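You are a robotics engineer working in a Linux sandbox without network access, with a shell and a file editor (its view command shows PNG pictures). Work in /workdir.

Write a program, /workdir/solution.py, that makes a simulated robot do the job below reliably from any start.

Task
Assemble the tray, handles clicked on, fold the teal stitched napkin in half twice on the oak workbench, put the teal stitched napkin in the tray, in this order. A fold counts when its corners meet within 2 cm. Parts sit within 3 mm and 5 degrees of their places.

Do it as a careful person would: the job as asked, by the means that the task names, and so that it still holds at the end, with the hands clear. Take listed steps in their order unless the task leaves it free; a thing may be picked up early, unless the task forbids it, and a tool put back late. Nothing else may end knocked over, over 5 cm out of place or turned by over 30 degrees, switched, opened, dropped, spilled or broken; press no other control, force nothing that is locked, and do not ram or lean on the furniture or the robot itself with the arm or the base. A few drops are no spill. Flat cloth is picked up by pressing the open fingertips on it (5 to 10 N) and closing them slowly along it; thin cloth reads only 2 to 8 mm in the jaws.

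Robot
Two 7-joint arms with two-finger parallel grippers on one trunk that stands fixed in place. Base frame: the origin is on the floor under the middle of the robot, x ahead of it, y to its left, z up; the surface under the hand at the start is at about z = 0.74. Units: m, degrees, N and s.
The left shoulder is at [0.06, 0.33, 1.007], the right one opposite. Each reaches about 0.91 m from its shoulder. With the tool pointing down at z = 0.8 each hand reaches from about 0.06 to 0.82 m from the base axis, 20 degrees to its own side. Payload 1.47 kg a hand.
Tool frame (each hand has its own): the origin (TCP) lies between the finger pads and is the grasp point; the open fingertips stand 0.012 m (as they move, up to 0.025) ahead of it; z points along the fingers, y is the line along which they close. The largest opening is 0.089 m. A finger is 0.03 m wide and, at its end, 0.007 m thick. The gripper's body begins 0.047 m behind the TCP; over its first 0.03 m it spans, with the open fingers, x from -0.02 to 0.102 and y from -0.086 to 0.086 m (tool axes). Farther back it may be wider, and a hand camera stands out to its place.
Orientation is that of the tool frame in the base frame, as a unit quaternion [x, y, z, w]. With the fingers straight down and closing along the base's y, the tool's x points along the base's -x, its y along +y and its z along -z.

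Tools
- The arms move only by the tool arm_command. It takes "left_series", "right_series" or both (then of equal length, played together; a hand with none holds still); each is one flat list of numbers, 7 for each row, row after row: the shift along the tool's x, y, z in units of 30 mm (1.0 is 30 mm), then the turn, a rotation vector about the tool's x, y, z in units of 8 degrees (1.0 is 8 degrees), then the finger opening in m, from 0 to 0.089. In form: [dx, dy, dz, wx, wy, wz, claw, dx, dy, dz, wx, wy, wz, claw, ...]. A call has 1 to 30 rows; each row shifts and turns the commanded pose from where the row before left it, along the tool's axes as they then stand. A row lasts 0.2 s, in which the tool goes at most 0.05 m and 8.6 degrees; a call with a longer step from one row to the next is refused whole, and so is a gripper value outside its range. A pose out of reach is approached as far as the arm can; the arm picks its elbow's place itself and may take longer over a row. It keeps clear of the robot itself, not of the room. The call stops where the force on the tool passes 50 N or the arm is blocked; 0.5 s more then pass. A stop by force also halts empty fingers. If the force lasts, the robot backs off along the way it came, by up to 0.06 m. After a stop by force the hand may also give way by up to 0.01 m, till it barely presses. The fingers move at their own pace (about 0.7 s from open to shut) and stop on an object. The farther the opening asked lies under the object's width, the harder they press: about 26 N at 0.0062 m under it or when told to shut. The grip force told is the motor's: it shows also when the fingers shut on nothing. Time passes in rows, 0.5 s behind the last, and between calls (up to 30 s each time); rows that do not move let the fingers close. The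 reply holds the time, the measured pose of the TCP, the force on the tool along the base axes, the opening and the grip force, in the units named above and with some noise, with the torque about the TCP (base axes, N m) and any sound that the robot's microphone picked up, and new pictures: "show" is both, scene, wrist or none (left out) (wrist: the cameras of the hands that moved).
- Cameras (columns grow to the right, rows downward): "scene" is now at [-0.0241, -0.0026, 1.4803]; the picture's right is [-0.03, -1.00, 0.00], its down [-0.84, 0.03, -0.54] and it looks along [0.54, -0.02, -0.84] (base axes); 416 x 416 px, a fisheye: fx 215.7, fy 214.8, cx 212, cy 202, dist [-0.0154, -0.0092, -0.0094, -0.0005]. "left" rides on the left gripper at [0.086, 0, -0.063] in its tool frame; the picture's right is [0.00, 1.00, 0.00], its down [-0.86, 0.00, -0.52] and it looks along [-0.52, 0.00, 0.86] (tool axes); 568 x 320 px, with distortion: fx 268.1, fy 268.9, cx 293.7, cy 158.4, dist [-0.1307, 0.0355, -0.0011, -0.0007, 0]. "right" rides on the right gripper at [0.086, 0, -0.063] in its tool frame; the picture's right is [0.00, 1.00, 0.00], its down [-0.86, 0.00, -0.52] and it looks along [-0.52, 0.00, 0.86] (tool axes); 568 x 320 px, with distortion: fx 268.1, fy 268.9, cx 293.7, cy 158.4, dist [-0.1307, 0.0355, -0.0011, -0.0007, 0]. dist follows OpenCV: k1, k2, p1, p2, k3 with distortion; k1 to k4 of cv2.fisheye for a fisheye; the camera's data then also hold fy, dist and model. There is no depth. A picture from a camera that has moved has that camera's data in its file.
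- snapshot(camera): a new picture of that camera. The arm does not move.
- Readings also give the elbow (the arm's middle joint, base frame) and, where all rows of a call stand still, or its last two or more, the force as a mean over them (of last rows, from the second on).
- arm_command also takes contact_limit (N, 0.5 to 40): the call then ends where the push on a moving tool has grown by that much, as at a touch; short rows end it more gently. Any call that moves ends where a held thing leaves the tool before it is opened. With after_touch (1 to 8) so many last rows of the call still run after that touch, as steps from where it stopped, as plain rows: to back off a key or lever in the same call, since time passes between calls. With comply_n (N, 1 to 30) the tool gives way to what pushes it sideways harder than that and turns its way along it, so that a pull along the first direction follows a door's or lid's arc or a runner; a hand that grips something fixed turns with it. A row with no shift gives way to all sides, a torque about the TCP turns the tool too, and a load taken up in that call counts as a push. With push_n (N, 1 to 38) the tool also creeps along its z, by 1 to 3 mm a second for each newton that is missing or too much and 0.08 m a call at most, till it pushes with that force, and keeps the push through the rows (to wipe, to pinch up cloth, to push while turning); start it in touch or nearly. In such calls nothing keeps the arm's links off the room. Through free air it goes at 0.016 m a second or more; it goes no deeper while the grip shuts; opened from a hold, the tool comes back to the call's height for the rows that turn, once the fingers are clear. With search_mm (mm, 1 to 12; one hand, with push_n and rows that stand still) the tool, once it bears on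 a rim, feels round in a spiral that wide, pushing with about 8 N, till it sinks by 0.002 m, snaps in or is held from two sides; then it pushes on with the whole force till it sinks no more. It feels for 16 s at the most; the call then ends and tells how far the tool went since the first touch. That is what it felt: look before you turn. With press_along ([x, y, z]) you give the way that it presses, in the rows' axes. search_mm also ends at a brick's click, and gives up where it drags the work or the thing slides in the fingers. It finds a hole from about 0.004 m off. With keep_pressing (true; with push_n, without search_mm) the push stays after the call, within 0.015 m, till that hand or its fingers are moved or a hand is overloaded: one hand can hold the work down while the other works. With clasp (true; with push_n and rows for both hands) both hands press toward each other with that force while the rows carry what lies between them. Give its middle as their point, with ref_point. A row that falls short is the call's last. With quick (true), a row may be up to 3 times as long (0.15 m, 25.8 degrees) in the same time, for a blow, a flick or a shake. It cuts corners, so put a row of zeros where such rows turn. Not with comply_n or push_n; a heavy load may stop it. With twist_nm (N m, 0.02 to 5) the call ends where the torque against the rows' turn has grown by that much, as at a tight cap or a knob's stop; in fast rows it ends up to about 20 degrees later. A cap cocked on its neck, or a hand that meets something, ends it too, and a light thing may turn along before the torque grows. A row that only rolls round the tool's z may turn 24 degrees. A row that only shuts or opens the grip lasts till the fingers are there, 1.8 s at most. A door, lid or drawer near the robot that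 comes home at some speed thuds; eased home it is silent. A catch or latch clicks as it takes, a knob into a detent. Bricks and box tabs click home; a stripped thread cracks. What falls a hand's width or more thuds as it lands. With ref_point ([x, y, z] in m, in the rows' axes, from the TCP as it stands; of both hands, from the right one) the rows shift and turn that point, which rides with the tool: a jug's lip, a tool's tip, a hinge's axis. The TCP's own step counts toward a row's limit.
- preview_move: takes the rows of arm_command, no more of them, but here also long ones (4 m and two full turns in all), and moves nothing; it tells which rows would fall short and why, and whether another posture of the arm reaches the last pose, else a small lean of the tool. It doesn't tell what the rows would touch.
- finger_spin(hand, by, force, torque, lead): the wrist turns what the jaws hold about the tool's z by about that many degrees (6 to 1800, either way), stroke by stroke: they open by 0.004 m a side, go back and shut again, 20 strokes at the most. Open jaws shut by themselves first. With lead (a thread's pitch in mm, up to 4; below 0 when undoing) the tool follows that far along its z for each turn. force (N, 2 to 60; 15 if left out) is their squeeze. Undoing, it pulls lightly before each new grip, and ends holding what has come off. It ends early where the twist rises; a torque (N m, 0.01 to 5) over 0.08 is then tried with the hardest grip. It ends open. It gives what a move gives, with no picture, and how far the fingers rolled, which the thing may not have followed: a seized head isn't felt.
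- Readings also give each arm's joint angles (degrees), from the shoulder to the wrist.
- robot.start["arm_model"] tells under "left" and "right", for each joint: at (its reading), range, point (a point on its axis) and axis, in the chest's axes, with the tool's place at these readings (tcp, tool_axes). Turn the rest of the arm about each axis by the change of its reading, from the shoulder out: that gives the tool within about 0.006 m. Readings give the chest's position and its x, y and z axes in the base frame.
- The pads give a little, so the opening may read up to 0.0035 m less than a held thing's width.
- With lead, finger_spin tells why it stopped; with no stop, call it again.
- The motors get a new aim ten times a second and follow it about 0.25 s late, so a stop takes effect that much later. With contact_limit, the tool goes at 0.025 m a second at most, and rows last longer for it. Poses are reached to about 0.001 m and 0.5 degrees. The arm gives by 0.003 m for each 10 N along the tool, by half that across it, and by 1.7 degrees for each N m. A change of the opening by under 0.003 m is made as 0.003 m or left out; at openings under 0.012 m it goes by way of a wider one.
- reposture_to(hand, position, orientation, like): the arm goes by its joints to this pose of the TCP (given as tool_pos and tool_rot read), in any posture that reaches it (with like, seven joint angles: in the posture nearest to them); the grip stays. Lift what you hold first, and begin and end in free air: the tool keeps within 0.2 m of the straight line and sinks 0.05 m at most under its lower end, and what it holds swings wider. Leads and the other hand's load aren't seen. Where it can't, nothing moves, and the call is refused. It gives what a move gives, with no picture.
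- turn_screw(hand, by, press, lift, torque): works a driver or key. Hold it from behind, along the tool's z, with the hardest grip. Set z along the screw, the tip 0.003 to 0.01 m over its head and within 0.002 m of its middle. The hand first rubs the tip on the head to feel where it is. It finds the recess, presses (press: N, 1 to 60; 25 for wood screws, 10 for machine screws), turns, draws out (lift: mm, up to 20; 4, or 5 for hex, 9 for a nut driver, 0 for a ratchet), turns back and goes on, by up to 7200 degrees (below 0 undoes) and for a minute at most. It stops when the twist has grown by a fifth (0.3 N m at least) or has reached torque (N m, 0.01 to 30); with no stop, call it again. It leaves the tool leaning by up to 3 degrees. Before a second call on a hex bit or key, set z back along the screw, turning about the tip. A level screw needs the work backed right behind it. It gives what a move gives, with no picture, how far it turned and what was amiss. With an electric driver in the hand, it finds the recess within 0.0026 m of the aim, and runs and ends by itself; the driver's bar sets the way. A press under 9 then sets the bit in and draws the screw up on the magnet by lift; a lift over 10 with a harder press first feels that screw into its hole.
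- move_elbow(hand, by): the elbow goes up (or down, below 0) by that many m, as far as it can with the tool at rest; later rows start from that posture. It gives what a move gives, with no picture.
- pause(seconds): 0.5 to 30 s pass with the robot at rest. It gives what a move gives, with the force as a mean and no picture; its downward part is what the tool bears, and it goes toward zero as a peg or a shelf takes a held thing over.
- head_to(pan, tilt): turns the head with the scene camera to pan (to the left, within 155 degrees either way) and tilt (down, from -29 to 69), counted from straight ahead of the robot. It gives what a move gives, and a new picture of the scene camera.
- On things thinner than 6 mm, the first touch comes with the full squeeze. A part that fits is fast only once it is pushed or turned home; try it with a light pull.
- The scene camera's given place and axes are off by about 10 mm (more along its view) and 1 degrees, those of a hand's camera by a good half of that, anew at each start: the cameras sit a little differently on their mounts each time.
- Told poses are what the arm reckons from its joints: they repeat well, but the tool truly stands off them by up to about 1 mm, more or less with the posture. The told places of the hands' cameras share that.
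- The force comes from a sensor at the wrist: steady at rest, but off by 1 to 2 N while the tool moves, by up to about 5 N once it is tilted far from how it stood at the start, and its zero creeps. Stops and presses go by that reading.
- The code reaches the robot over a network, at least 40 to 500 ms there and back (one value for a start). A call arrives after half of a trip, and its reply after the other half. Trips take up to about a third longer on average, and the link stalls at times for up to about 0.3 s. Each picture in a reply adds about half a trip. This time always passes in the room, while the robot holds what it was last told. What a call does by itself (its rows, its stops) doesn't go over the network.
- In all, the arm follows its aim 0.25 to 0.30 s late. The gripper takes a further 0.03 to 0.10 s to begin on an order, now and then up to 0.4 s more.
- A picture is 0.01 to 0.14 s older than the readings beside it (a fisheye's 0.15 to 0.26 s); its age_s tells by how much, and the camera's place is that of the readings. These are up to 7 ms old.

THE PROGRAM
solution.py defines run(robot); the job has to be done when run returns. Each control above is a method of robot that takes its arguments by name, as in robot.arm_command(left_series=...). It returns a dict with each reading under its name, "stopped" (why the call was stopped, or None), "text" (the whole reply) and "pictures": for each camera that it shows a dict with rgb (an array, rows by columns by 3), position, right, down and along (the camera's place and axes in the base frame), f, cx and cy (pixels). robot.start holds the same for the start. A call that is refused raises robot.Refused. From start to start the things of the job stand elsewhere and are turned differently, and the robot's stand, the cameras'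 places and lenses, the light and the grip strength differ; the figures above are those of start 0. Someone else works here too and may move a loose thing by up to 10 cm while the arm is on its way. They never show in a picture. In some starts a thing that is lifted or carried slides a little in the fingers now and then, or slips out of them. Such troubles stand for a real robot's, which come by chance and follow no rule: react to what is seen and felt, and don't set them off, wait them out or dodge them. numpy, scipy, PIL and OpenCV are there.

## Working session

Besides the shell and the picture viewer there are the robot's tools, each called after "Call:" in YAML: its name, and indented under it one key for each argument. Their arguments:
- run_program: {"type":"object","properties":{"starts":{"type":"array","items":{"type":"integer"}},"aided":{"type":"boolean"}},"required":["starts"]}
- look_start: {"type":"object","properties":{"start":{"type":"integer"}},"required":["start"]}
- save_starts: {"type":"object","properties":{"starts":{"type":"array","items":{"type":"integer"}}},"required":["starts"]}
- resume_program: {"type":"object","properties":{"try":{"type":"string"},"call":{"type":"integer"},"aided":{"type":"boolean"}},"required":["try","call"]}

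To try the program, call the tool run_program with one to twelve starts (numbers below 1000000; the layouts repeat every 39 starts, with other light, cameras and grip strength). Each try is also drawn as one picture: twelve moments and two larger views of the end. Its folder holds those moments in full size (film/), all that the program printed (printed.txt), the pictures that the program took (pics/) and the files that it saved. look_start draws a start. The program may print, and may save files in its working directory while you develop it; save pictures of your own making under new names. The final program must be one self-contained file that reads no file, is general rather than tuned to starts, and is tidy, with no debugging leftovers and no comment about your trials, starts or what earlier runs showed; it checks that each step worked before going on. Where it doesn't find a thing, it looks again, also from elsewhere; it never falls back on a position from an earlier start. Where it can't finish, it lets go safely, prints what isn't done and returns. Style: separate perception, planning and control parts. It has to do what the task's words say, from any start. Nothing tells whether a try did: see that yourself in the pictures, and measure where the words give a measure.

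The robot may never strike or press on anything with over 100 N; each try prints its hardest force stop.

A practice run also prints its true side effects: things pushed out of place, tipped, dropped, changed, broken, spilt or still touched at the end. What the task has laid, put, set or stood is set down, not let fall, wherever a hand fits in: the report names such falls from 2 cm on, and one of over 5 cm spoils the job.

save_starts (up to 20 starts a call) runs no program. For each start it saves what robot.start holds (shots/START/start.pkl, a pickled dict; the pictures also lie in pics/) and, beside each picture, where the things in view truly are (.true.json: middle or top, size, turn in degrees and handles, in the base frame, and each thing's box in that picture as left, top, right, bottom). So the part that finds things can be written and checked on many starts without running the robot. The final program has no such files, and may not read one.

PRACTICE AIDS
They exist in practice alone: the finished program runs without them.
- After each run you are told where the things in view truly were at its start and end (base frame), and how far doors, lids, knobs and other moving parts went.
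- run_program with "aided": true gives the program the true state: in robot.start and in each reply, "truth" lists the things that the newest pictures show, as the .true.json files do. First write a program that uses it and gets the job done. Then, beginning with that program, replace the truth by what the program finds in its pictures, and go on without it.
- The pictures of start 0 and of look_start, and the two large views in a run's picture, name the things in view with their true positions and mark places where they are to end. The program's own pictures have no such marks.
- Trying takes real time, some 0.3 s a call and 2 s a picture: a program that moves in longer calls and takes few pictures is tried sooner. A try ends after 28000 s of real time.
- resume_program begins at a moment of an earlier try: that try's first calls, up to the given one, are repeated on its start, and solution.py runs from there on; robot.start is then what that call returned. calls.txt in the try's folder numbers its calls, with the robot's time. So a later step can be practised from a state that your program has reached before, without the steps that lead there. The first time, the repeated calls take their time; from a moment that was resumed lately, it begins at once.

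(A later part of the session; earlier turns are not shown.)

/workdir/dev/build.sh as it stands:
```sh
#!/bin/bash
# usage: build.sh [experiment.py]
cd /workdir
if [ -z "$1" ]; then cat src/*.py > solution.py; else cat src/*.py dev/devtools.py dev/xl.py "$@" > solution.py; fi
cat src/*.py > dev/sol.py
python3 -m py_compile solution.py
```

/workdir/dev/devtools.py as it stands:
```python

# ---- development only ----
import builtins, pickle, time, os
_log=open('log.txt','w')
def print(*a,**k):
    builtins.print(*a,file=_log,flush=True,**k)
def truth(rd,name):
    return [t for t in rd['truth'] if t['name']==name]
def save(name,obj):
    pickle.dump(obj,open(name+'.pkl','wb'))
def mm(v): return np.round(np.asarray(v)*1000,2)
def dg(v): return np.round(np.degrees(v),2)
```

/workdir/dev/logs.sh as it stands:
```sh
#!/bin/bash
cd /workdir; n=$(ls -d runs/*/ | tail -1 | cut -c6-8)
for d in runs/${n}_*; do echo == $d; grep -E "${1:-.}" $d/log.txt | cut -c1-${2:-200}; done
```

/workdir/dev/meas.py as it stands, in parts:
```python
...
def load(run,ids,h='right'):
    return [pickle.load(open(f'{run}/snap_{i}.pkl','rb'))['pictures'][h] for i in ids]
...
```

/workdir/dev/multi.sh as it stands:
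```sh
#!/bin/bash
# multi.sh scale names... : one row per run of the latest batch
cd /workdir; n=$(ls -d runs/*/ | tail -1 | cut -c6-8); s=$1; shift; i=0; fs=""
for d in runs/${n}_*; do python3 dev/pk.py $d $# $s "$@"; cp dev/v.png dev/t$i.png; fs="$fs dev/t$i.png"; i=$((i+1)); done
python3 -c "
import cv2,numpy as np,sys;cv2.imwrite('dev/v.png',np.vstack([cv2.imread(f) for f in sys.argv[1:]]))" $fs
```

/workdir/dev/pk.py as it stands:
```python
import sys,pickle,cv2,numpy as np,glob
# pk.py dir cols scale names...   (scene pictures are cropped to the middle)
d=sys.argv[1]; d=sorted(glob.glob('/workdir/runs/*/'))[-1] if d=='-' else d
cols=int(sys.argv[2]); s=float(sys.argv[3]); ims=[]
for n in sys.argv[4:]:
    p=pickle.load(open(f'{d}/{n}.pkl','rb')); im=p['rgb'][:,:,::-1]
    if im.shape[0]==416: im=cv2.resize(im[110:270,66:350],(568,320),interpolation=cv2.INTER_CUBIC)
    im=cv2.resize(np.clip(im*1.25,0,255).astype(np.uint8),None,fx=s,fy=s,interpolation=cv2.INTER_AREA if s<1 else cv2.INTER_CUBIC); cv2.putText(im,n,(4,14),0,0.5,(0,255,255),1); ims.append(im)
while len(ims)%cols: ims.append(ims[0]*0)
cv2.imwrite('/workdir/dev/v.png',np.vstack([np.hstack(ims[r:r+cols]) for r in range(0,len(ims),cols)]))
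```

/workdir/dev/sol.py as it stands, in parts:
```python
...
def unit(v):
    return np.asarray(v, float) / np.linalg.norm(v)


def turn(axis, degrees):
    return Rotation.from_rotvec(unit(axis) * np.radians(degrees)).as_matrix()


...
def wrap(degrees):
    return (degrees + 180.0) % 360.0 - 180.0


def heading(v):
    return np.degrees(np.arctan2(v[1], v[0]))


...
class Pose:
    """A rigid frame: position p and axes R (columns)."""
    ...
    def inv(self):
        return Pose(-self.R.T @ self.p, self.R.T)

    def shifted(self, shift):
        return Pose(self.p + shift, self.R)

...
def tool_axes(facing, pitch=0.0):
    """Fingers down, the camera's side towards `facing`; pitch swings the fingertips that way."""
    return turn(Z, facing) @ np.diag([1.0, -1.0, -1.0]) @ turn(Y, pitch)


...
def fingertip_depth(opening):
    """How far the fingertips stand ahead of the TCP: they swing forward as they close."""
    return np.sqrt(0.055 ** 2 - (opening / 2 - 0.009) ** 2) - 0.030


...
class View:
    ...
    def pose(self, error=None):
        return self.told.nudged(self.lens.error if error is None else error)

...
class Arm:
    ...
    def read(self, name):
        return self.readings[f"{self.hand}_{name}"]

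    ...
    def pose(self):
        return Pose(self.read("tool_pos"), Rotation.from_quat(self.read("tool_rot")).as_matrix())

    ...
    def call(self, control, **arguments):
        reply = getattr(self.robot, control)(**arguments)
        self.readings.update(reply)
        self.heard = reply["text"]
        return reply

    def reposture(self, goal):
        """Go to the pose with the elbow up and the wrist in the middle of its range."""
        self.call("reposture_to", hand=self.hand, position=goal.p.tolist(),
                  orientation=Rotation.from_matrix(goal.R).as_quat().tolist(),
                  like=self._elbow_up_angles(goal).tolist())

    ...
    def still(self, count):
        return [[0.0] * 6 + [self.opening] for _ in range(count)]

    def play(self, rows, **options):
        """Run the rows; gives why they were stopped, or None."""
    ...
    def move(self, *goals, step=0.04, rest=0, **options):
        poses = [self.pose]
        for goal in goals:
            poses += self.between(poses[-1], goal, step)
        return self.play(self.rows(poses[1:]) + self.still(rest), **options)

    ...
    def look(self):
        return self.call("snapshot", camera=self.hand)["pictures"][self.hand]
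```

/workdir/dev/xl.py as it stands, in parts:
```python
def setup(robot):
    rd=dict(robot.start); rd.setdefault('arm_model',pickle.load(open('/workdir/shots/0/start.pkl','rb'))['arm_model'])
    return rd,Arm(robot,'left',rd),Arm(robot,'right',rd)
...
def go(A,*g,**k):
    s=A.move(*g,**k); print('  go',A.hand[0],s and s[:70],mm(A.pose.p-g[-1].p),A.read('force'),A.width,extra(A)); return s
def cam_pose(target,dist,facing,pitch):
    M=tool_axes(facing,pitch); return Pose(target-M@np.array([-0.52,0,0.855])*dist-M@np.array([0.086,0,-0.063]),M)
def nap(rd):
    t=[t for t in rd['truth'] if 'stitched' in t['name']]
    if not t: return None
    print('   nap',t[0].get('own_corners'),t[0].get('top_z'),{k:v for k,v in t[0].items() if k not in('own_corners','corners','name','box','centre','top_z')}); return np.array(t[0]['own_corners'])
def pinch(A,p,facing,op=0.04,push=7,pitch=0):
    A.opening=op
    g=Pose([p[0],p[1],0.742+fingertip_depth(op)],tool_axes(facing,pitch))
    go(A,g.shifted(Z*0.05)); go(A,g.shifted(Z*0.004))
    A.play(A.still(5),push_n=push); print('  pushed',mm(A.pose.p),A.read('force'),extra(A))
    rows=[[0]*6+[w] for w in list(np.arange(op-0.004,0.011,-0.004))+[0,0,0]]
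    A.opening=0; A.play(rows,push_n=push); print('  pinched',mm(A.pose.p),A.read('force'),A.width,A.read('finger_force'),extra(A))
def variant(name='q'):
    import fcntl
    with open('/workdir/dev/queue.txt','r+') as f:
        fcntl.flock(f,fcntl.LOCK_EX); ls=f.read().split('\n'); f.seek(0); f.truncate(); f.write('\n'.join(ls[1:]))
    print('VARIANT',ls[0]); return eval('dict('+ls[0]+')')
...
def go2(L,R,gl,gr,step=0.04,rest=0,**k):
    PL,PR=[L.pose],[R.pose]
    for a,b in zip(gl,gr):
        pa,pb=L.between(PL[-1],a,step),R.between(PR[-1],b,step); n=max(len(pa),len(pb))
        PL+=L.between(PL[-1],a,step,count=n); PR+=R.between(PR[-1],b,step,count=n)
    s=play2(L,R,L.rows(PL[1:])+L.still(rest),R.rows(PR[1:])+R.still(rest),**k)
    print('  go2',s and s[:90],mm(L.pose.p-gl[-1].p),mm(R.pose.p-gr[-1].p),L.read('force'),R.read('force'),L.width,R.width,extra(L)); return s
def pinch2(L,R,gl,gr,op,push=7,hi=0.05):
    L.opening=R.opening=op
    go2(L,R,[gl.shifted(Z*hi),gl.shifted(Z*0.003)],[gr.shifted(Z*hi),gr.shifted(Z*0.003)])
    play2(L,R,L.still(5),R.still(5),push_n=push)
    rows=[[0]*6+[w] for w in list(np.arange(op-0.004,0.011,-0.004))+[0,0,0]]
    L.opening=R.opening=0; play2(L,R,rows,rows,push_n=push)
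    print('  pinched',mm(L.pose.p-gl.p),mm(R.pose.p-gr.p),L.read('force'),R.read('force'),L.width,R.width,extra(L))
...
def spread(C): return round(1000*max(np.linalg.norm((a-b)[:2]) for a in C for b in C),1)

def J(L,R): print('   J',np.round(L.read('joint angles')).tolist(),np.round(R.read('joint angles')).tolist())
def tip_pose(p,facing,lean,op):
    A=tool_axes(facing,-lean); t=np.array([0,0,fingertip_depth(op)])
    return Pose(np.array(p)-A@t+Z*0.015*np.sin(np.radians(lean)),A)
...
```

```bash
cd /workdir && dev/logs.sh 'VAR|pinched|RES|stopped|reach|  J' 170; dev/multi.sh 0.5 w0 w1 s2 w2 w3
```

```text
== runs/018_start26
VARIANT two=0
   J [16.0, -12.0, -7.0, 162.0, -3.0, 30.0, 12.0] [6.0, -0.0, -3.0, 120.0, -0.0, 60.0, 4.0]
  pinched [ 0.44 -0.3   0.78] [-1.44  2.1   0.28] [-1.7, -0.1, 8.3] [-1.1, -0.1, 7.4] 0.0036 0.002 []
   J [-2.0, 11.0, -5.0, 143.0, 2.0, 26.0, 82.0] [49.0, 49.0, 4.0, 80.0, -4.0, 52.0, 144.0]
   J [13.0, -12.0, 18.0, 142.0, 4.0, 50.0, 118.0] [38.0, -5.0, 0.0, 134.0, 0.0, 50.0, 128.0]
   J [10.0, 38.0, 12.0, 95.0, -1.0, 66.0, 112.0] [26.0, 42.0, -2.0, 88.0, 10.0, 68.0, 110.0]
RESULT1 [[-2.0, -6.0], [6.0, -6.0]]
  pinched [496.   31.2 765.8] [0.3, 0.1, 6.7] 0.0044 5.7 []
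RESULT2 23.5 [[6.25, 12.75], [-3.75, -5.25], [-3.75, 2.75], [1.25, -10.25]]
  pinched [496.2 -16.  766.7] [-0.8, 0.7, 7.3] 0.0072 13.2 []
  go r None [-53.02 -38.07  -5.2 ] [-0.3, -0.2, 0.0] 0.0068 ['right hand out of reach, approached as far as the arm can: row 17 (row 17: the arm is stretched; short by 0.
  go r None [-52.42 108.57 121.16] [-0.3, 0.2, -0.1] 0.0068 ['right hand out of reach, approached as far as the arm can: row 1 (row 1: the arm is stretched; short by 0.01
  go r None [ -1.7   5.9 -20.7] [-0.3, 0.1, -0.2] 0.03 ['right hand out of reach, approached as far as the arm can: row 2 (row 2: the arm is stretched; short by 0.021 m a
== runs/018_start65
VARIANT two=1
   J [12.0, -12.0, -3.0, 162.0, -1.0, 30.0, 11.0] [12.0, -0.0, -8.0, 120.0, 0.0, 60.0, 4.0]
  pinched [2.54 0.1  1.18] [1.26 1.5  1.18] [0.1, -1.1, 7.2] [-0.5, 0.6, 6.2] 0.0032 0.0024 []
   J [1.0, 11.0, -8.0, 142.0, 4.0, 26.0, 80.0] [51.0, 49.0, 0.0, 79.0, -1.0, 52.0, 141.0]
   J [17.0, -12.0, 14.0, 141.0, 3.0, 50.0, 119.0] [43.0, -5.0, -4.0, 134.0, -1.0, 50.0, 128.0]
   J [12.0, 39.0, 9.0, 94.0, 1.0, 66.0, 109.0] [29.0, 42.0, -5.0, 87.0, 12.0, 69.0, 108.0]
RESULT1 [[7.0, -8.0], [14.0, -10.0]]
   J [15.0, 12.0, 24.0, 128.0, -14.0, 37.0, -133.0] [19.0, 32.0, 8.0, 95.0, -2.0, 59.0, 29.0]
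  pinched [ 1.89 -0.75  0.24] [1.35 1.83 0.24] [0.1, -0.3, 7.1] [-0.3, -1.0, 7.0] 0.0068 0.0044 []
   J [20.0, 21.0, 17.0, 129.0, -22.0, 26.0, -127.0] [29.0, 44.0, 9.0, 87.0, -4.0, 54.0, 39.0]
   J [11.0, -4.0, 19.0, 135.0, -3.0, 43.0, -148.0] [36.0, 48.0, 11.0, 59.0, -4.0, 78.0, 44.0]
  go2 None [-0.   82.45 53.93] [-1.07 75.04 47.85] [0.0, 0.1, 0.3] [-0.4, -0.1, 0.8] 0.0068 0.0028 ['left hand out of reach, approached as far as the arm can: row 8 (row 
   J [19.0, 14.0, 21.0, 126.0, -21.0, 42.0, -126.0] [24.0, 36.0, 13.0, 92.0, 3.0, 53.0, 33.0]
RESULT2 80.0 [[11.0, -4.75], [33.0, 27.25], [-23.0, 9.25], [-21.0, -31.75]]
  pinched [494.6 -12.2 767.1] [-0.6, 0.8, 7.5] 0.0064 14.2 []
  go r None [-53.37 -37.54  -6.6 ] [-0.2, -0.2, -0.2] 0.0028 ['right hand out of reach, approached as far as the arm can: row 17 (row 17: the arm is stretched; short by 0
  go r None [-52.77 108.53 119.26] [-0.6, -0.2, -0.5] 0.0028 ['right hand out of reach, approached as far as the arm can: row 1 (row 1: the arm is stretched; short by 0.0
  go r None [ -0.6   9.1 -30.3] [-0.2, -0.4, 0.0] 0.0296 ['right hand out of reach, approached as far as the arm can: row 2 (row 2: the arm is stretched; short by 0.032 mTraceback (most recent call last):
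  File "/workdir/dev/pk.py", line 6, in <module>
    p=pickle.load(open(f'{d}/{n}.pkl','rb')); im=p['rgb'][:,:,::-1]
                  ~~~~^^^^^^^^^^^^^^^^^^^^^
FileNotFoundError: [Errno 2] No such file or directory: 'runs/018_start26/w3.pkl'
Traceback (most recent call last):
  File "/workdir/dev/pk.py", line 6, in <module>
    p=pickle.load(open(f'{d}/{n}.pkl','rb')); im=p['rgb'][:,:,::-1]
                  ~~~~^^^^^^^^^^^^^^^^^^^^^
FileNotFoundError: [Errno 2] No such file or directory: 'runs/018_start65/w3.pkl'
```

View /workdir/dev/v.png

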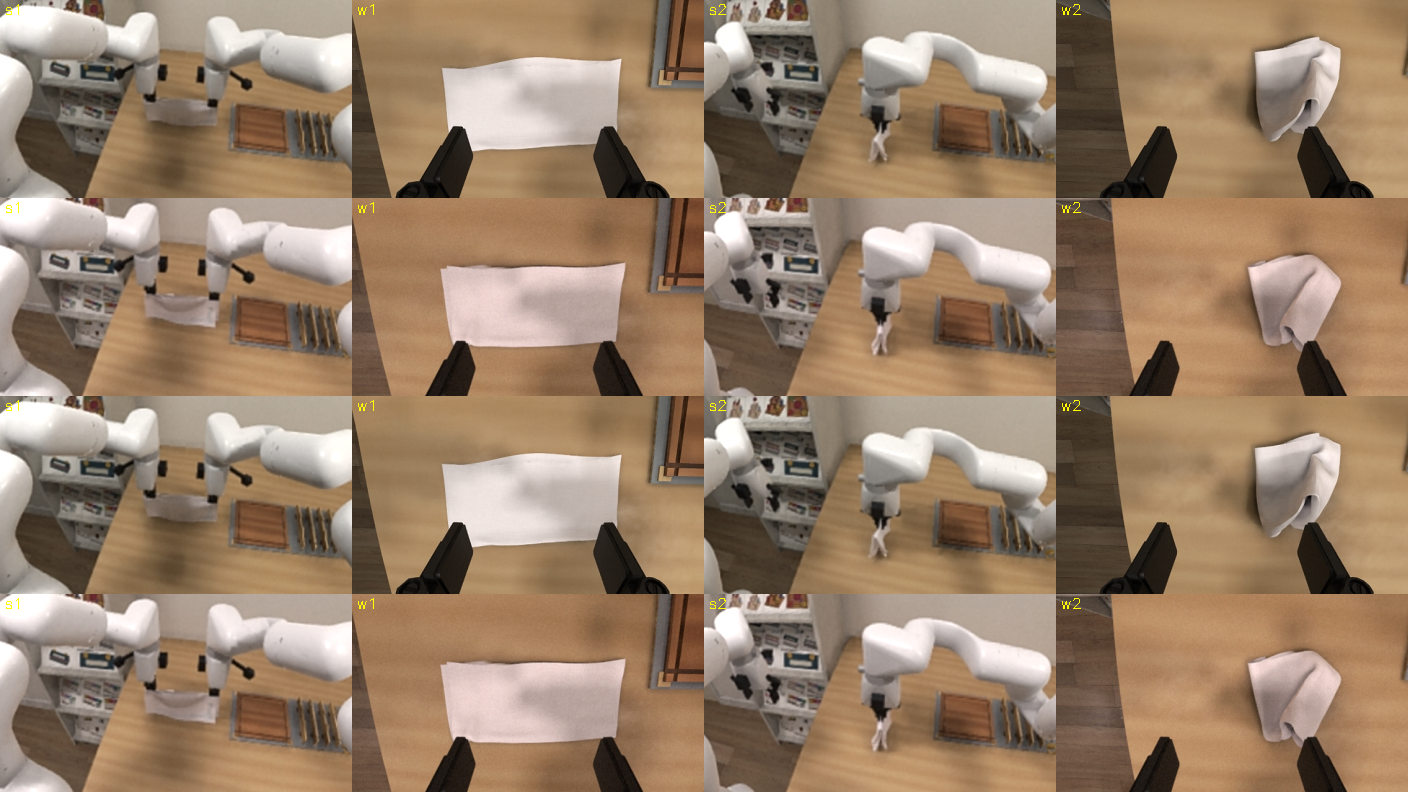

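```bash
cd /workdir && grep -h 'left hand out' runs/018_start65/log.txt | cut -c100-400; grep -h nap runs/018_start65/log.txt | cut -c1-170;  dev/multi.sh 0.6 w0 w1 s2 w2
```

```text
['left hand out of reach, approached as far as the arm can: row 8 (row 8: the arm would meet the other arm; short by 0.009 m and 1.0 degrees)']
   nap [[0.848, 0.231, 0.741], [0.809, 0.472, 0.742], [0.565, 0.435, 0.741], [0.603, 0.194, 0.743]] 0.743 {'lies_open': 1.0}
   nap [[0.589, 0.158, 0.741], [0.585, 0.402, 0.742], [0.338, 0.4, 0.741], [0.342, 0.156, 0.743]] 0.743 {'lies_open': 1.0}
   nap [[0.565, 0.158, 0.741], [0.564, 0.402, 0.742], [0.361, 0.404, 0.741], [0.362, 0.159, 0.743]] 0.756 {'lies_open': 0.84}
   nap [[0.439, -0.092, 0.741], [0.442, 0.153, 0.741], [0.435, 0.161, 0.741], [0.425, -0.082, 0.743]] 0.763 {'lies_open': 0.53}
   nap [[0.451, -0.081, 0.741], [0.443, 0.142, 0.741], [0.431, 0.141, 0.741], [0.431, -0.065, 0.743]] 0.775 {'lies_open': 0.45}
   nap [[0.451, -0.081, 0.741], [0.443, 0.142, 0.741], [0.431, 0.141, 0.741], [0.431, -0.065, 0.743]] 0.775 {'lies_open': 0.45}
   nap [[0.467, 0.101, 0.741], [0.489, 0.133, 0.741], [0.433, 0.115, 0.741], [0.435, 0.074, 0.741]] 0.771 {'lies_open': 0.32}
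   nap [[0.599, 0.083, 0.782], [0.64, 0.083, 0.754], [0.581, 0.097, 0.779], [0.591, 0.071, 0.783]] 0.906 {'lies_open': 0.09}
```

View /workdir/dev/v.png

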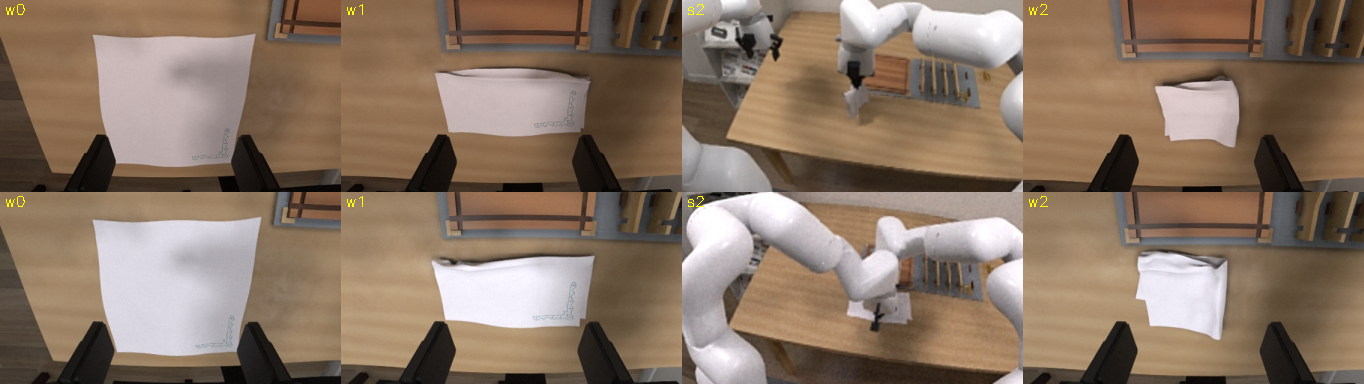

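```bash
cd /workdir && cat > dev/x_n5.py <<'E'
def run(robot):
    rd,L,R=setup(robot); v=dict(op=0.04,b=0.02,op2=0.045,lean=20,push=7,ten=0.002,ze=0.010,sh1=0.0,sh2=0.006,lean2=25); v.update(variant())
    PL,PR=Pose([0.52,0.42,0.95],tool_axes(0)),Pose([0.52,-0.3,0.95],tool_axes(0))
    L.reposture(PL); R.reposture(PR)
    L.call('head_to',pan=10,tilt=55); C=nap(rd); T=np.array(truth(rd,'tray')[0]['top'])
    def top(n,c,A=L): A.opening=0.089; A.move(cam_pose(c,0.22,0,10).shifted(X*0.02),rest=2); save(n,A.look()); return nap(rd)
    o=np.argsort(-C[:,0]); fl,fr=sorted(o[:2],key=lambda i:-C[i,1]); nl,nr=sorted(o[2:],key=lambda i:-C[i,1]); I=[fl,nl,fr,nr]
    def axes(C):
        d=unit((C[fl]+C[fr]-C[nl]-C[nr])*[1,1,0]); return Pose(C.mean(0)*[1,1,0]+Z*0.7415,turn(Z,heading(d)))
    def rel4(C,F): return np.round(F.inv()(C[I])*1000).astype(int).tolist()
    N=axes(C); goal=Pose([T[0]-0.2,T[1]+0.255,0.7415]); goal.p[0]=min(0.47,goal.p[0]+0.06)
    rel=Pose([-0.122+0.022,0,fingertip_depth(0.089)],tool_axes(0))
    go(L,(N@rel).shifted(Z*0.05),(N@rel).shifted(Z*0.003)); L.play(L.still(4),push_n=4)
    dz=L.pose.p[2]-(N@rel).p[2]
    go(L,(goal@rel).shifted(Z*dz),step=0.012,push_n=4); go(L,L.pose.shifted(Z*0.05))
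    C=top('w0',goal.p); N=axes(C); op=v['op']; e=N.R[:,1]; print('S flat',rel4(C,N))
    G=[tip_pose(((C[a]+C[b])/2-s*e*v['b']-N.R[:,0]*v['sh1'])*[1,1,0]+Z*0.7415,heading(s*e),0,op) for a,b,s in((fl,nl,1),(fr,nr,-1))]
    pinch2(L,R,*G,op,v['push']); C1=nap(rd); print('S pinch',rel4(C1-C+N.p,N),L.width,R.width)
    def lay(arms,F0,F1,length,lean,ten=0):
        rel=[F0.inv()@A.pose for A in arms]; rel=[r.shifted(Y*np.sign(r.p[1])*ten) for r in rel]
        def mv(Fs,**k):
            if len(arms)==2: return go2(L,R,[F@rel[0] for F in Fs],[F@rel[1] for F in Fs],**k)
            return go(arms[0],*[F@rel[0] for F in Fs],**k)
        at=lambda s,h,l:F1@Pose([s,0,h],turn(Y,l))
        s0=-length-0.035; st=at(s0,length+0.02,0)
        mv([F0.shifted(Z*(length+0.02)),st],step=0.02,rest=5); print('S hang',rel4(nap(rd),st))
        ze=v['ze']
        mv([at(s0,length+0.008,0),at(s0+0.02,length-0.008,0),at(s0+0.02+0.6*length,0.45*length,lean/2),at(-0.015,0.02,lean),at(0,ze,lean)],step=0.015,rest=1)
        print('S laid',rel4(nap(rd),F1))
        for A in arms: A.opening=0.03
        mv([at(0.016,ze+0.003,lean)],step=0.004); mv([at(0.05,ze+0.01,lean),at(0.06,0.07,lean)],step=0.012)
    F1=Pose([T[0]-0.17,0.03,0.7415]); lay([L,R],N,F1,0.112,v['lean'],v['ten'])
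    R.reposture(PR); C=top('w1',F1([-0.03,0,0])); print('S done',rel4(C,F1),truth(rd,'teal stitched napkin')[0]['top_z'])
    print('RESULT1',[mm(C[a]-C[b])[:2].tolist() for a,b in((fl,nl),(fr,nr))])
    e=unit((C[fl]+C[nl]-C[fr]-C[nr])*[1,1,0]); d=np.cross(e,Z)
    c=C.mean(0)*[1,1,0]+Z*0.7425+d*0.056+e*v['sh2']; F0=Pose(c,turn(Z,heading(-e))); F1=Pose([c[0],c[1]-0.08,0.7435],turn(Z,-90)); op=v['op2']
    L.reposture(PL); pinch(R,F0.p,heading(F0.R[:,1]),op,v['push']); C1=nap(rd); print('S pinch',rel4(C1-C+F0.p,F0),R.width)
    lay([R],F0,F1,0.108,v['lean2']); R.reposture(PR)
    C=top('w2',F1([-0.04,0,0])); print('RESULT2',spread(C),rel4(C,F1))
E
cat > dev/queue.txt <<'E'
ten=0.002
ten=0.002
ten=0.003,op=0.05,op2=0.055
ten=0.003,op=0.05,op2=0.055
E
dev/build.sh dev/x_n5.py
```

```text
(no output)
```

Call:
run_program:
  starts: [0,2,4,13]
  aided: true

```text
start 0: the program ran to its end; ended at 87 s after 31 calls; force stops 0; side effects: none; picture: runs/019_start0/film.png
truly, at the start (base frame, m): notched tray side middle [0.588, -0.17, 0.767], turned 0.0 degrees; plain tray side middle [0.588, -0.216, 0.763], turned 0.0 degrees; notched tray side middle [0.588, -0.262, 0.767], turned 0.0 degrees; plain tray side middle [0.588, -0.308, 0.763], turned 0.0 degrees; brass handle middle [0.738, -0.337, 0.744], turned -130.0 degrees; brass handle middle [0.463, -0.348, 0.748], turned -152.0 degrees; teal stitched napkin middle [0.542, 0.271, 0.741], its own corners [[0.634, 0.118, 0.741], [0.694, 0.354, 0.742], [0.456, 0.418, 0.741], [0.395, 0.182, 0.743]], 100% lying open; oak workbench top [0.598, -0.34, 0.74], turned -90.0 degrees; tray top [0.588, -0.025, 0.754], turned -90.0 degrees; tray parts board middle [0.588, -0.16, 0.751], turned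 -90.0 degrees; napkin tray middle [0.588, -0.025, 0.75], turned -90.0 degrees
truly, at the end (base frame, m): notched tray side middle [0.588, -0.17, 0.767], turned 0.0 degrees; plain tray side middle [0.588, -0.216, 0.763], turned 0.0 degrees; notched tray side middle [0.588, -0.262, 0.767], turned 0.0 degrees; plain tray side middle [0.588, -0.308, 0.763], turned 0.0 degrees; brass handle middle [0.738, -0.337, 0.744], turned -130.0 degrees; brass handle middle [0.463, -0.348, 0.748], turned -152.0 degrees; teal stitched napkin middle [0.376, -0.003, 0.747], its own corners [[0.33, 0.066, 0.741], [0.309, 0.046, 0.741], [0.299, 0.038, 0.741], [0.353, 0.009, 0.74]], 27% lying open; oak workbench top [0.598, -0.34, 0.74], turned -90.0 degrees; tray top [0.588, -0.025, 0.754], turned -90.0 degrees; napkin tray middle [0.588, -0.025, 0.75], turned -90.0 degrees; tray parts board middle [0.588, -0.16, 0.751], turned -90.0 degrees

start 2: the program ran to its end; ended at 86 s after 31 calls; force stops 0; side effects: none; picture: runs/019_start2/film.png
truly, at the start (base frame, m): notched tray side middle [0.638, -0.27, 0.767], turned 0.0 degrees; plain tray side middle [0.638, -0.316, 0.763], turned 0.0 degrees; notched tray side middle [0.638, -0.362, 0.767], turned 0.0 degrees; plain tray side middle [0.638, -0.408, 0.763], turned 0.0 degrees; brass handle middle [0.73, -0.445, 0.75], turned 35.0 degrees; brass handle middle [0.558, -0.462, 0.75], turned 84.0 degrees; teal stitched napkin middle [0.661, 0.178, 0.741], its own corners [[0.826, 0.109, 0.741], [0.735, 0.335, 0.742], [0.505, 0.246, 0.741], [0.596, 0.019, 0.743]], 100% lying open; oak workbench top [0.648, -0.44, 0.74], turned -90.0 degrees; tray top [0.638, -0.125, 0.754], turned -90.0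 degrees; napkin tray middle [0.638, -0.125, 0.75], turned -90.0 degrees
truly, at the end (base frame, m): notched tray side middle [0.638, -0.27, 0.767], turned 0.0 degrees; plain tray side middle [0.638, -0.316, 0.763], turned 0.0 degrees; notched tray side middle [0.638, -0.362, 0.767], turned 0.0 degrees; plain tray side middle [0.638, -0.408, 0.763], turned 0.0 degrees; brass handle middle [0.558, -0.462, 0.75], turned 84.0 degrees; teal stitched napkin middle [0.433, -0.005, 0.744], its own corners [[0.387, 0.065, 0.741], [0.377, 0.05, 0.742], [0.371, 0.051, 0.742], [0.373, 0.052, 0.741]], 27% lying open; oak workbench top [0.648, -0.44, 0.74], turned -90.0 degrees; tray top [0.638, -0.125, 0.754], turned -90.0 degrees; tray parts board middle [0.638, -0.26, 0.751], turned -90.0 degrees; napkin tray middle [0.638, -0.125, 0.75], turned -90.0 degrees

start 4: the program ran to its end; ended at 88 s after 31 calls; force stops 0; side effects: none; picture: runs/019_start4/film.png
truly, at the start (base frame, m): notched tray side middle [0.588, -0.17, 0.767], turned 0.0 degrees; plain tray side middle [0.588, -0.216, 0.763], turned 0.0 degrees; notched tray side middle [0.588, -0.262, 0.767], turned 0.0 degrees; plain tray side middle [0.588, -0.308, 0.763], turned 0.0 degrees; brass handle middle [0.62, -0.43, 0.747], turned 50.0 degrees; brass handle middle [0.529, -0.4, 0.75], turned -177.0 degrees; teal stitched napkin middle [0.567, 0.287, 0.741], its own corners [[0.732, 0.219, 0.741], [0.64, 0.445, 0.742], [0.41, 0.354, 0.741], [0.503, 0.128, 0.743]], 100% lying open; oak workbench top [0.598, -0.34, 0.74], turned -90.0 degrees; tray top [0.588, -0.025, 0.754], turned -90.0 degrees; tray parts board middle [0.588, -0.16, 0.751], turned -90.0 degrees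; napkin tray middle [0.588, -0.025, 0.75], turned -90.0 degrees
truly, at the end (base frame, m): notched tray side middle [0.588, -0.17, 0.767], turned 0.0 degrees; plain tray side middle [0.588, -0.216, 0.763], turned 0.0 degrees; notched tray side middle [0.588, -0.262, 0.767], turned 0.0 degrees; plain tray side middle [0.588, -0.308, 0.763], turned 0.0 degrees; brass handle middle [0.62, -0.43, 0.747], turned 50.0 degrees; brass handle middle [0.529, -0.4, 0.75], turned -177.0 degrees; teal stitched napkin middle [0.376, -0.001, 0.743], its own corners [[0.324, 0.071, 0.741], [0.316, 0.051, 0.742], [0.319, 0.058, 0.744], [0.309, 0.051, 0.741]], 28% lying open; oak workbench top [0.598, -0.34, 0.74], turned -90.0 degrees; tray top [0.588, -0.025, 0.754], turned -90.0 degrees; napkin tray middle [0.588, -0.025, 0.75], turned -90.0 degrees; tray parts board middle [0.588, -0.16, 0.751], turned -90.0 degrees

start 13: the program ran to its end; ended at 95 s after 31 calls; force stops 0; side effects: none; picture: runs/019_start13/film.png
truly, at the start (base frame, m): notched tray side middle [0.588, -0.22, 0.767], turned 0.0 degrees; plain tray side middle [0.588, -0.266, 0.763], turned 0.0 degrees; notched tray side middle [0.588, -0.312, 0.767], turned 0.0 degrees; plain tray side middle [0.588, -0.358, 0.763], turned 0.0 degrees; brass handle middle [0.758, -0.283, 0.744], turned -58.0 degrees; brass handle middle [0.502, -0.395, 0.75], turned -167.0 degrees; teal stitched napkin middle [0.577, 0.235, 0.741], its own corners [[0.739, 0.159, 0.741], [0.658, 0.389, 0.742], [0.424, 0.31, 0.741], [0.505, 0.079, 0.743]], 100% lying open; oak workbench top [0.598, -0.39, 0.74], turned -90.0 degrees; tray top [0.588, -0.075, 0.754], turned -90.0 degrees; napkin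 tray middle [0.588, -0.075, 0.75], turned -90.0 degrees
truly, at the end (base frame, m): notched tray side middle [0.588, -0.22, 0.767], turned 0.0 degrees; plain tray side middle [0.588, -0.266, 0.763], turned 0.0 degrees; notched tray side middle [0.588, -0.312, 0.767], turned 0.0 degrees; plain tray side middle [0.588, -0.358, 0.763], turned 0.0 degrees; brass handle middle [0.502, -0.395, 0.75], turned -167.0 degrees; teal stitched napkin middle [0.386, -0.004, 0.744], its own corners [[0.341, 0.069, 0.741], [0.332, 0.055, 0.742], [0.325, 0.053, 0.742], [0.327, 0.056, 0.741]], 28% lying open; oak workbench top [0.598, -0.39, 0.74], turned -90.0 degrees; tray top [0.588, -0.075, 0.754], turned -90.0 degrees; tray parts board middle [0.588, -0.21, 0.751], turned -90.0 degrees; napkin tray middle [0.588, -0.075, 0.75], turned -90.0 degrees
```

```bash
cd /workdir && dev/logs.sh 'VAR|^S |RES|stopped|reach' 170; dev/multi.sh 0.5 w0 w1 w2
```

```text
== runs/019_start0
VARIANT ten=0.002
S flat [[123, 122, 0], [-124, 122, -1], [124, -122, -1], [-123, -122, 1]]
S pinch [[-20, 2, 0], [20, 0, 0], [-16, 2, 0], [23, 0, 0]] 0.0029 0.0029
S hang [[0, 123, -106], [-4, 113, -106], [0, -120, -110], [-4, -115, -109]]
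S laid [[-95, 125, -1], [-103, 122, -1], [-101, -119, -1], [-99, -122, 2]]
S done [[-94, 125, -1], [-103, 121, -1], [-101, -119, -1], [-99, -122, 2]] 0.76
RESULT1 [[9.0, 4.0], [-2.0, 3.0]]
S pinch [[20, -3, 0], [21, -2, 0], [-19, -1, 0], [-24, -4, 0]] 0.0035
S hang [[10, -60, -100], [11, -66, -91], [21, -38, -122], [27, -36, -115]]
S laid [[-89, -66, -3], [-80, -75, -3], [-109, -44, -3], [-52, -22, -4]]
RESULT2 61.5 [[-89, -66, -3], [-81, -76, -3], [-109, -45, -3], [-52, -22, -4]]
== runs/019_start13
VARIANT ten=0.003,op=0.05,op2=0.055
S flat [[122, 122, 0], [-125, 123, -1], [125, -122, -1], [-122, -123, 1]]
S pinch [[-22, 2, 0], [25, 2, 0], [-20, 1, 0], [23, 2, 0]] 0.006 0.0072
S hang [[10, 123, -99], [-3, 127, -100], [0, -116, -105], [-4, -115, -107]]
S laid [[-91, 125, -1], [-97, 126, -1], [-95, -119, -1], [-101, -118, 2]]
S done [[-91, 126, -1], [-98, 128, -1], [-94, -118, -1], [-100, -116, 2]] 0.754
RESULT1 [[7.0, -2.0], [6.0, -2.0]]
S pinch [[20, 1, 0], [24, 2, 0], [-22, 4, 0], [-27, 2, 0]] 0.0033
S hang [[-15, -49, -100], [-20, -54, -97], [10, -42, -118], [16, -56, -106]]
S laid [[-95, -46, -2], [-93, -53, -2], [-109, -37, -3], [-95, -51, -3]]
RESULT2 22.6 [[-95, -46, -2], [-93, -53, -2], [-109, -37, -3], [-96, -51, -3]]
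== runs/019_start2
VARIANT ten=0.003,op=0.05,op2=0.055
S flat [[122, 122, 0], [-125, 122, -1], [125, -122, -1], [-122, -122, 1]]
S pinch [[-24, 0, 0], [26, 2, 0], [-24, 0, 0], [26, 2, 0]] 0.0036 0.004
S hang [[6, 123, -98], [-3, 126, -102], [-3, -120, -100], [-9, -116, -105]]
S laid [[-91, 123, -1], [-98, 127, -1], [-91, -121, -1], [-100, -117, 2]]
S done [[-91, 123, -1], [-98, 127, -1], [-91, -121, -1], [-100, -117, 2]] 0.755
RESULT1 [[7.0, -4.0], [9.0, -4.0]]
S pinch [[21, 2, 0], [24, 3, 0], [-26, 2, 0], [-27, 2, 0]] 0.0032
S hang [[-23, -52, -95], [-28, -55, -95], [5, -51, -112], [10, -59, -106]]
S laid [[-91, -52, -2], [-92, -58, -2], [-106, -42, -3], [-93, -56, -3]]
RESULT2 21.3 [[-91, -52, -2], [-92, -58, -2], [-106, -42, -3], [-93, -56, -3]]
== runs/019_start4
VARIANT ten=0.002
S flat [[122, 122, 0], [-125, 122, -1], [125, -122, -1], [-122, -122, 1]]
S pinch [[-13, 0, 0], [21, 2, 0], [-16, 0, 0], [16, 2, 0]] 0.0021 0.0044
S hang [[7, 118, -115], [2, 130, -105], [6, -125, -110], [1, -113, -116]]
S laid [[-106, 117, -1], [-100, 129, 0], [-96, -127, -1], [-107, -116, 1]]
S done [[-106, 117, -1], [-100, 128, -1], [-97, -128, -1], [-108, -116, 1]] 0.753
RESULT1 [[-6.0, -11.0], [11.0, -12.0]]
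S pinch [[18, 2, 0], [18, 2, 1], [-23, 1, 0], [-22, 1, 0]] 0.0047
S hang [[2, -53, -102], [-10, -52, -107], [7, -51, -123], [14, -59, -107]]
S laid [[-95, -55, -2], [-103, -52, 0], [-115, -47, -3], [-95, -62, -3]]
RESULT2 25.0 [[-95, -55, -2], [-102, -52, 0], [-115, -47, -3], [-95, -62, -3]]
```

View /workdir/dev/v.png

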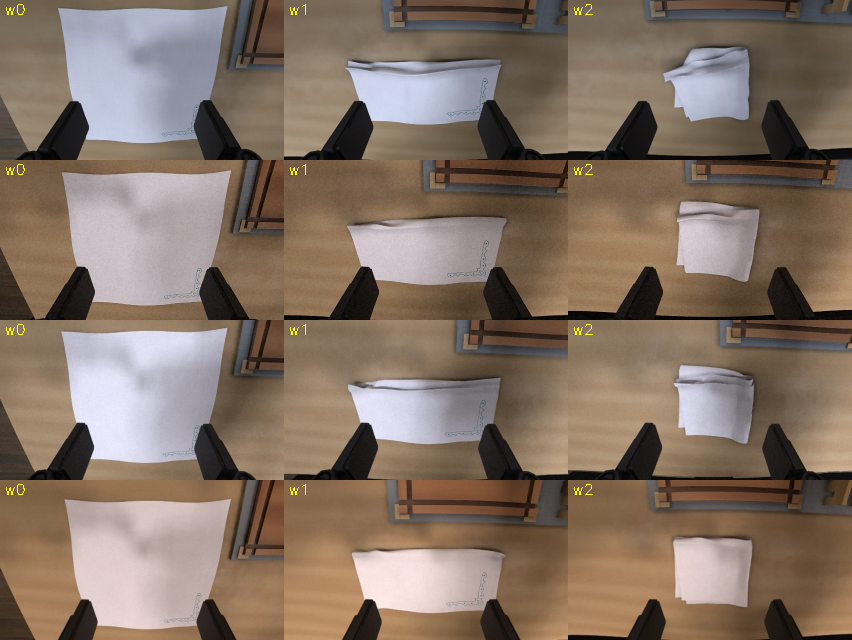

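```bash
cd /workdir && python3 - <<'E'
import pickle,cv2,numpy as np
ims=[]
for s in (0,13,2,4):
    r=[]
    for n in('w1','w2'):
        im=pickle.load(open(f'runs/019_start{s}/{n}.pkl','rb'))['rgb'][90:270,110:460,::-1]
        r.append(cv2.resize(np.clip(im*1.25,0,255).astype(np.uint8),None,fx=1.6,fy=1.6,interpolation=cv2.INTER_CUBIC))
    ims.append(np.hstack(r))
cv2.imwrite('dev/v.png',np.vstack(ims))
E
```

```text
(no output)
```

View /workdir/dev/v.png

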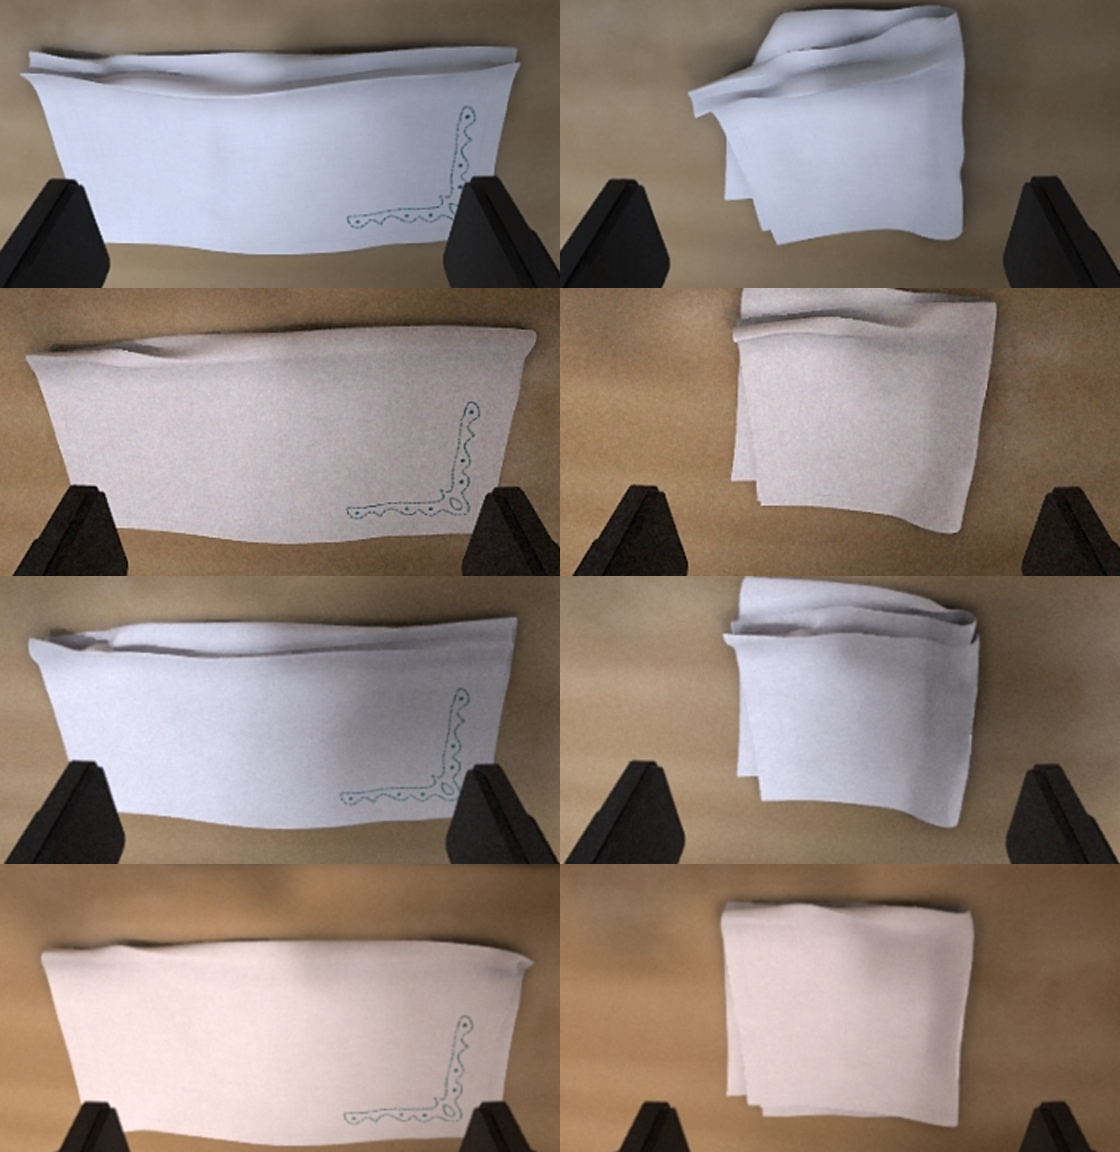

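```bash
cd /workdir && python3 - <<'E'
s=open('dev/xl.py').read()
s=s.replace("def pinch2(L,R,gl,gr,op,push=7,hi=0.05):","def pinch2(L,R,gl,gr,op,push=7,hi=0.05,slow=1):")
s=s.replace("""    rows=[[0]*6+[w] for w in list(np.arange(op-0.004,0.011,-0.004))+[0,0,0]]
    L.opening=R.opening=0; play2""","""    rows=[[0]*6+[w] for w in list(np.repeat(np.arange(op-0.004,0.011,-0.004),slow))+[0,0,0]]
    L.opening=R.opening=0; play2""")
open('dev/xl.py','w').write(s)
s=open('dev/x_n5.py').read()
s=s[:s.index("    F1=Pose([T[0]-0.17")]
s=s.replace("v=dict(op=0.04,b=0.02,op2=0.045,lean=20,push=7,ten=0.002,ze=0.010,sh1=0.0,sh2=0.006,lean2=25)","v=dict(op=0.05,b=0.02,op2=0.05,op3=0.045,lean=20,push=9,ten=0.003,ze=0.010,sh1=0.003,sh2=0.003,slow=1,l2=8,in3=0.018)")
s=s.replace("pinch2(L,R,*G,op,v['push'])","pinch2(L,R,*G,op,v['push'],slow=v['slow']); save('p1',L.look())")
s=s.replace("mv([F0.shifted(Z*(length+0.02)),st],step=0.02,rest=5)","mv([F0.shifted(Z*(length+0.02))]+[Pose(F0.p+t*(st.p-F0.p)*[1,1,0]+Z*(length+0.02),turn(Z,t*wrap(heading(st.R[:,0])-heading(F0.R[:,0])))@F0.R) for t in(0.25,0.5,0.75)]+[st],step=0.02,rest=5)")
s+='''
    S=Pose([T[0]-0.24,np.clip(T[1]+0.16,0.05,0.12),0.7415],turn(Z,-20))
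    F1=S@Pose([0.04,0,0]); lay([L,R],N,F1,0.112,v['lean'],v['ten'])
    R.reposture(PR); C=top('w1',S.p); print('S done',rel4(C,F1),truth(rd,'teal stitched napkin')[0]['top_z'])
    print('RESULT1',[mm((C[a]-C[b])@S.R)[:2].tolist() for a,b in((fl,nl),(fr,nr))])
    e=unit((C[fl]+C[nl]-C[fr]-C[nr])*[1,1,0]); d=np.cross(e,Z); c=C.mean(0)*[1,1,0]+Z*0.7425
    F0=Pose(c+d*0.056-e*v['sh2'],turn(Z,heading(e))); op=v['op2']
    def grab(F,op,half=0.047):
        G=[tip_pose(F([0,s*half,0]),heading(s*F.R[:,1]),v['l2'],op) for s in(1,-1)]
        L.opening=R.opening=op
        L.reposture(G[0].shifted(Z*0.09+F.R[:,1]*0.01)); R.move(G[1].shifted(Z*0.07-Y*0.12)); J(L,R)
        pinch2(L,R,*G,op,v['push'],slow=v['slow']); J(L,R); print('S pinch',rel4(nap(rd)-C+F.p,F),L.width,R.width); save('p2',L.look())
    grab(F0,op); F1=Pose([T[0]-0.17,0.03,0.7435]); lay([L,R],F0,F1,0.108,v['lean'],0.002)
    R.move(R.pose.shifted(-Y*0.1)); R.reposture(PR)
    C=top('w2',F1([-0.04,0,0])); print('RESULT2',spread(C),rel4(C,F1))
    F0=Pose(np.r_[C[:,0].mean()+0.115-v['in3'],F1.p[1],0.745]); grab(F0,v['op3']); F1=Pose([T[0]-0.17,-0.05,0.7435]); lay([L,R],F0,F1,0.095,v['lean'],0.002)
    R.move(R.pose.shifted(-Y*0.1)); R.reposture(PR)
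    C=top('w3',F1([-0.04,0,0])); print('RESULT3',spread(C),rel4(C,F1))
'''
open('dev/x_n6.py','w').write(s)
E
cat > dev/queue.txt <<'E'
slow=1
slow=2
slow=2,op=0.06,op2=0.06,in3=0.008
slow=2,op=0.044,op2=0.044,in3=0.008,push=10
E
dev/build.sh dev/x_n6.py
```

```text
(no output)
```

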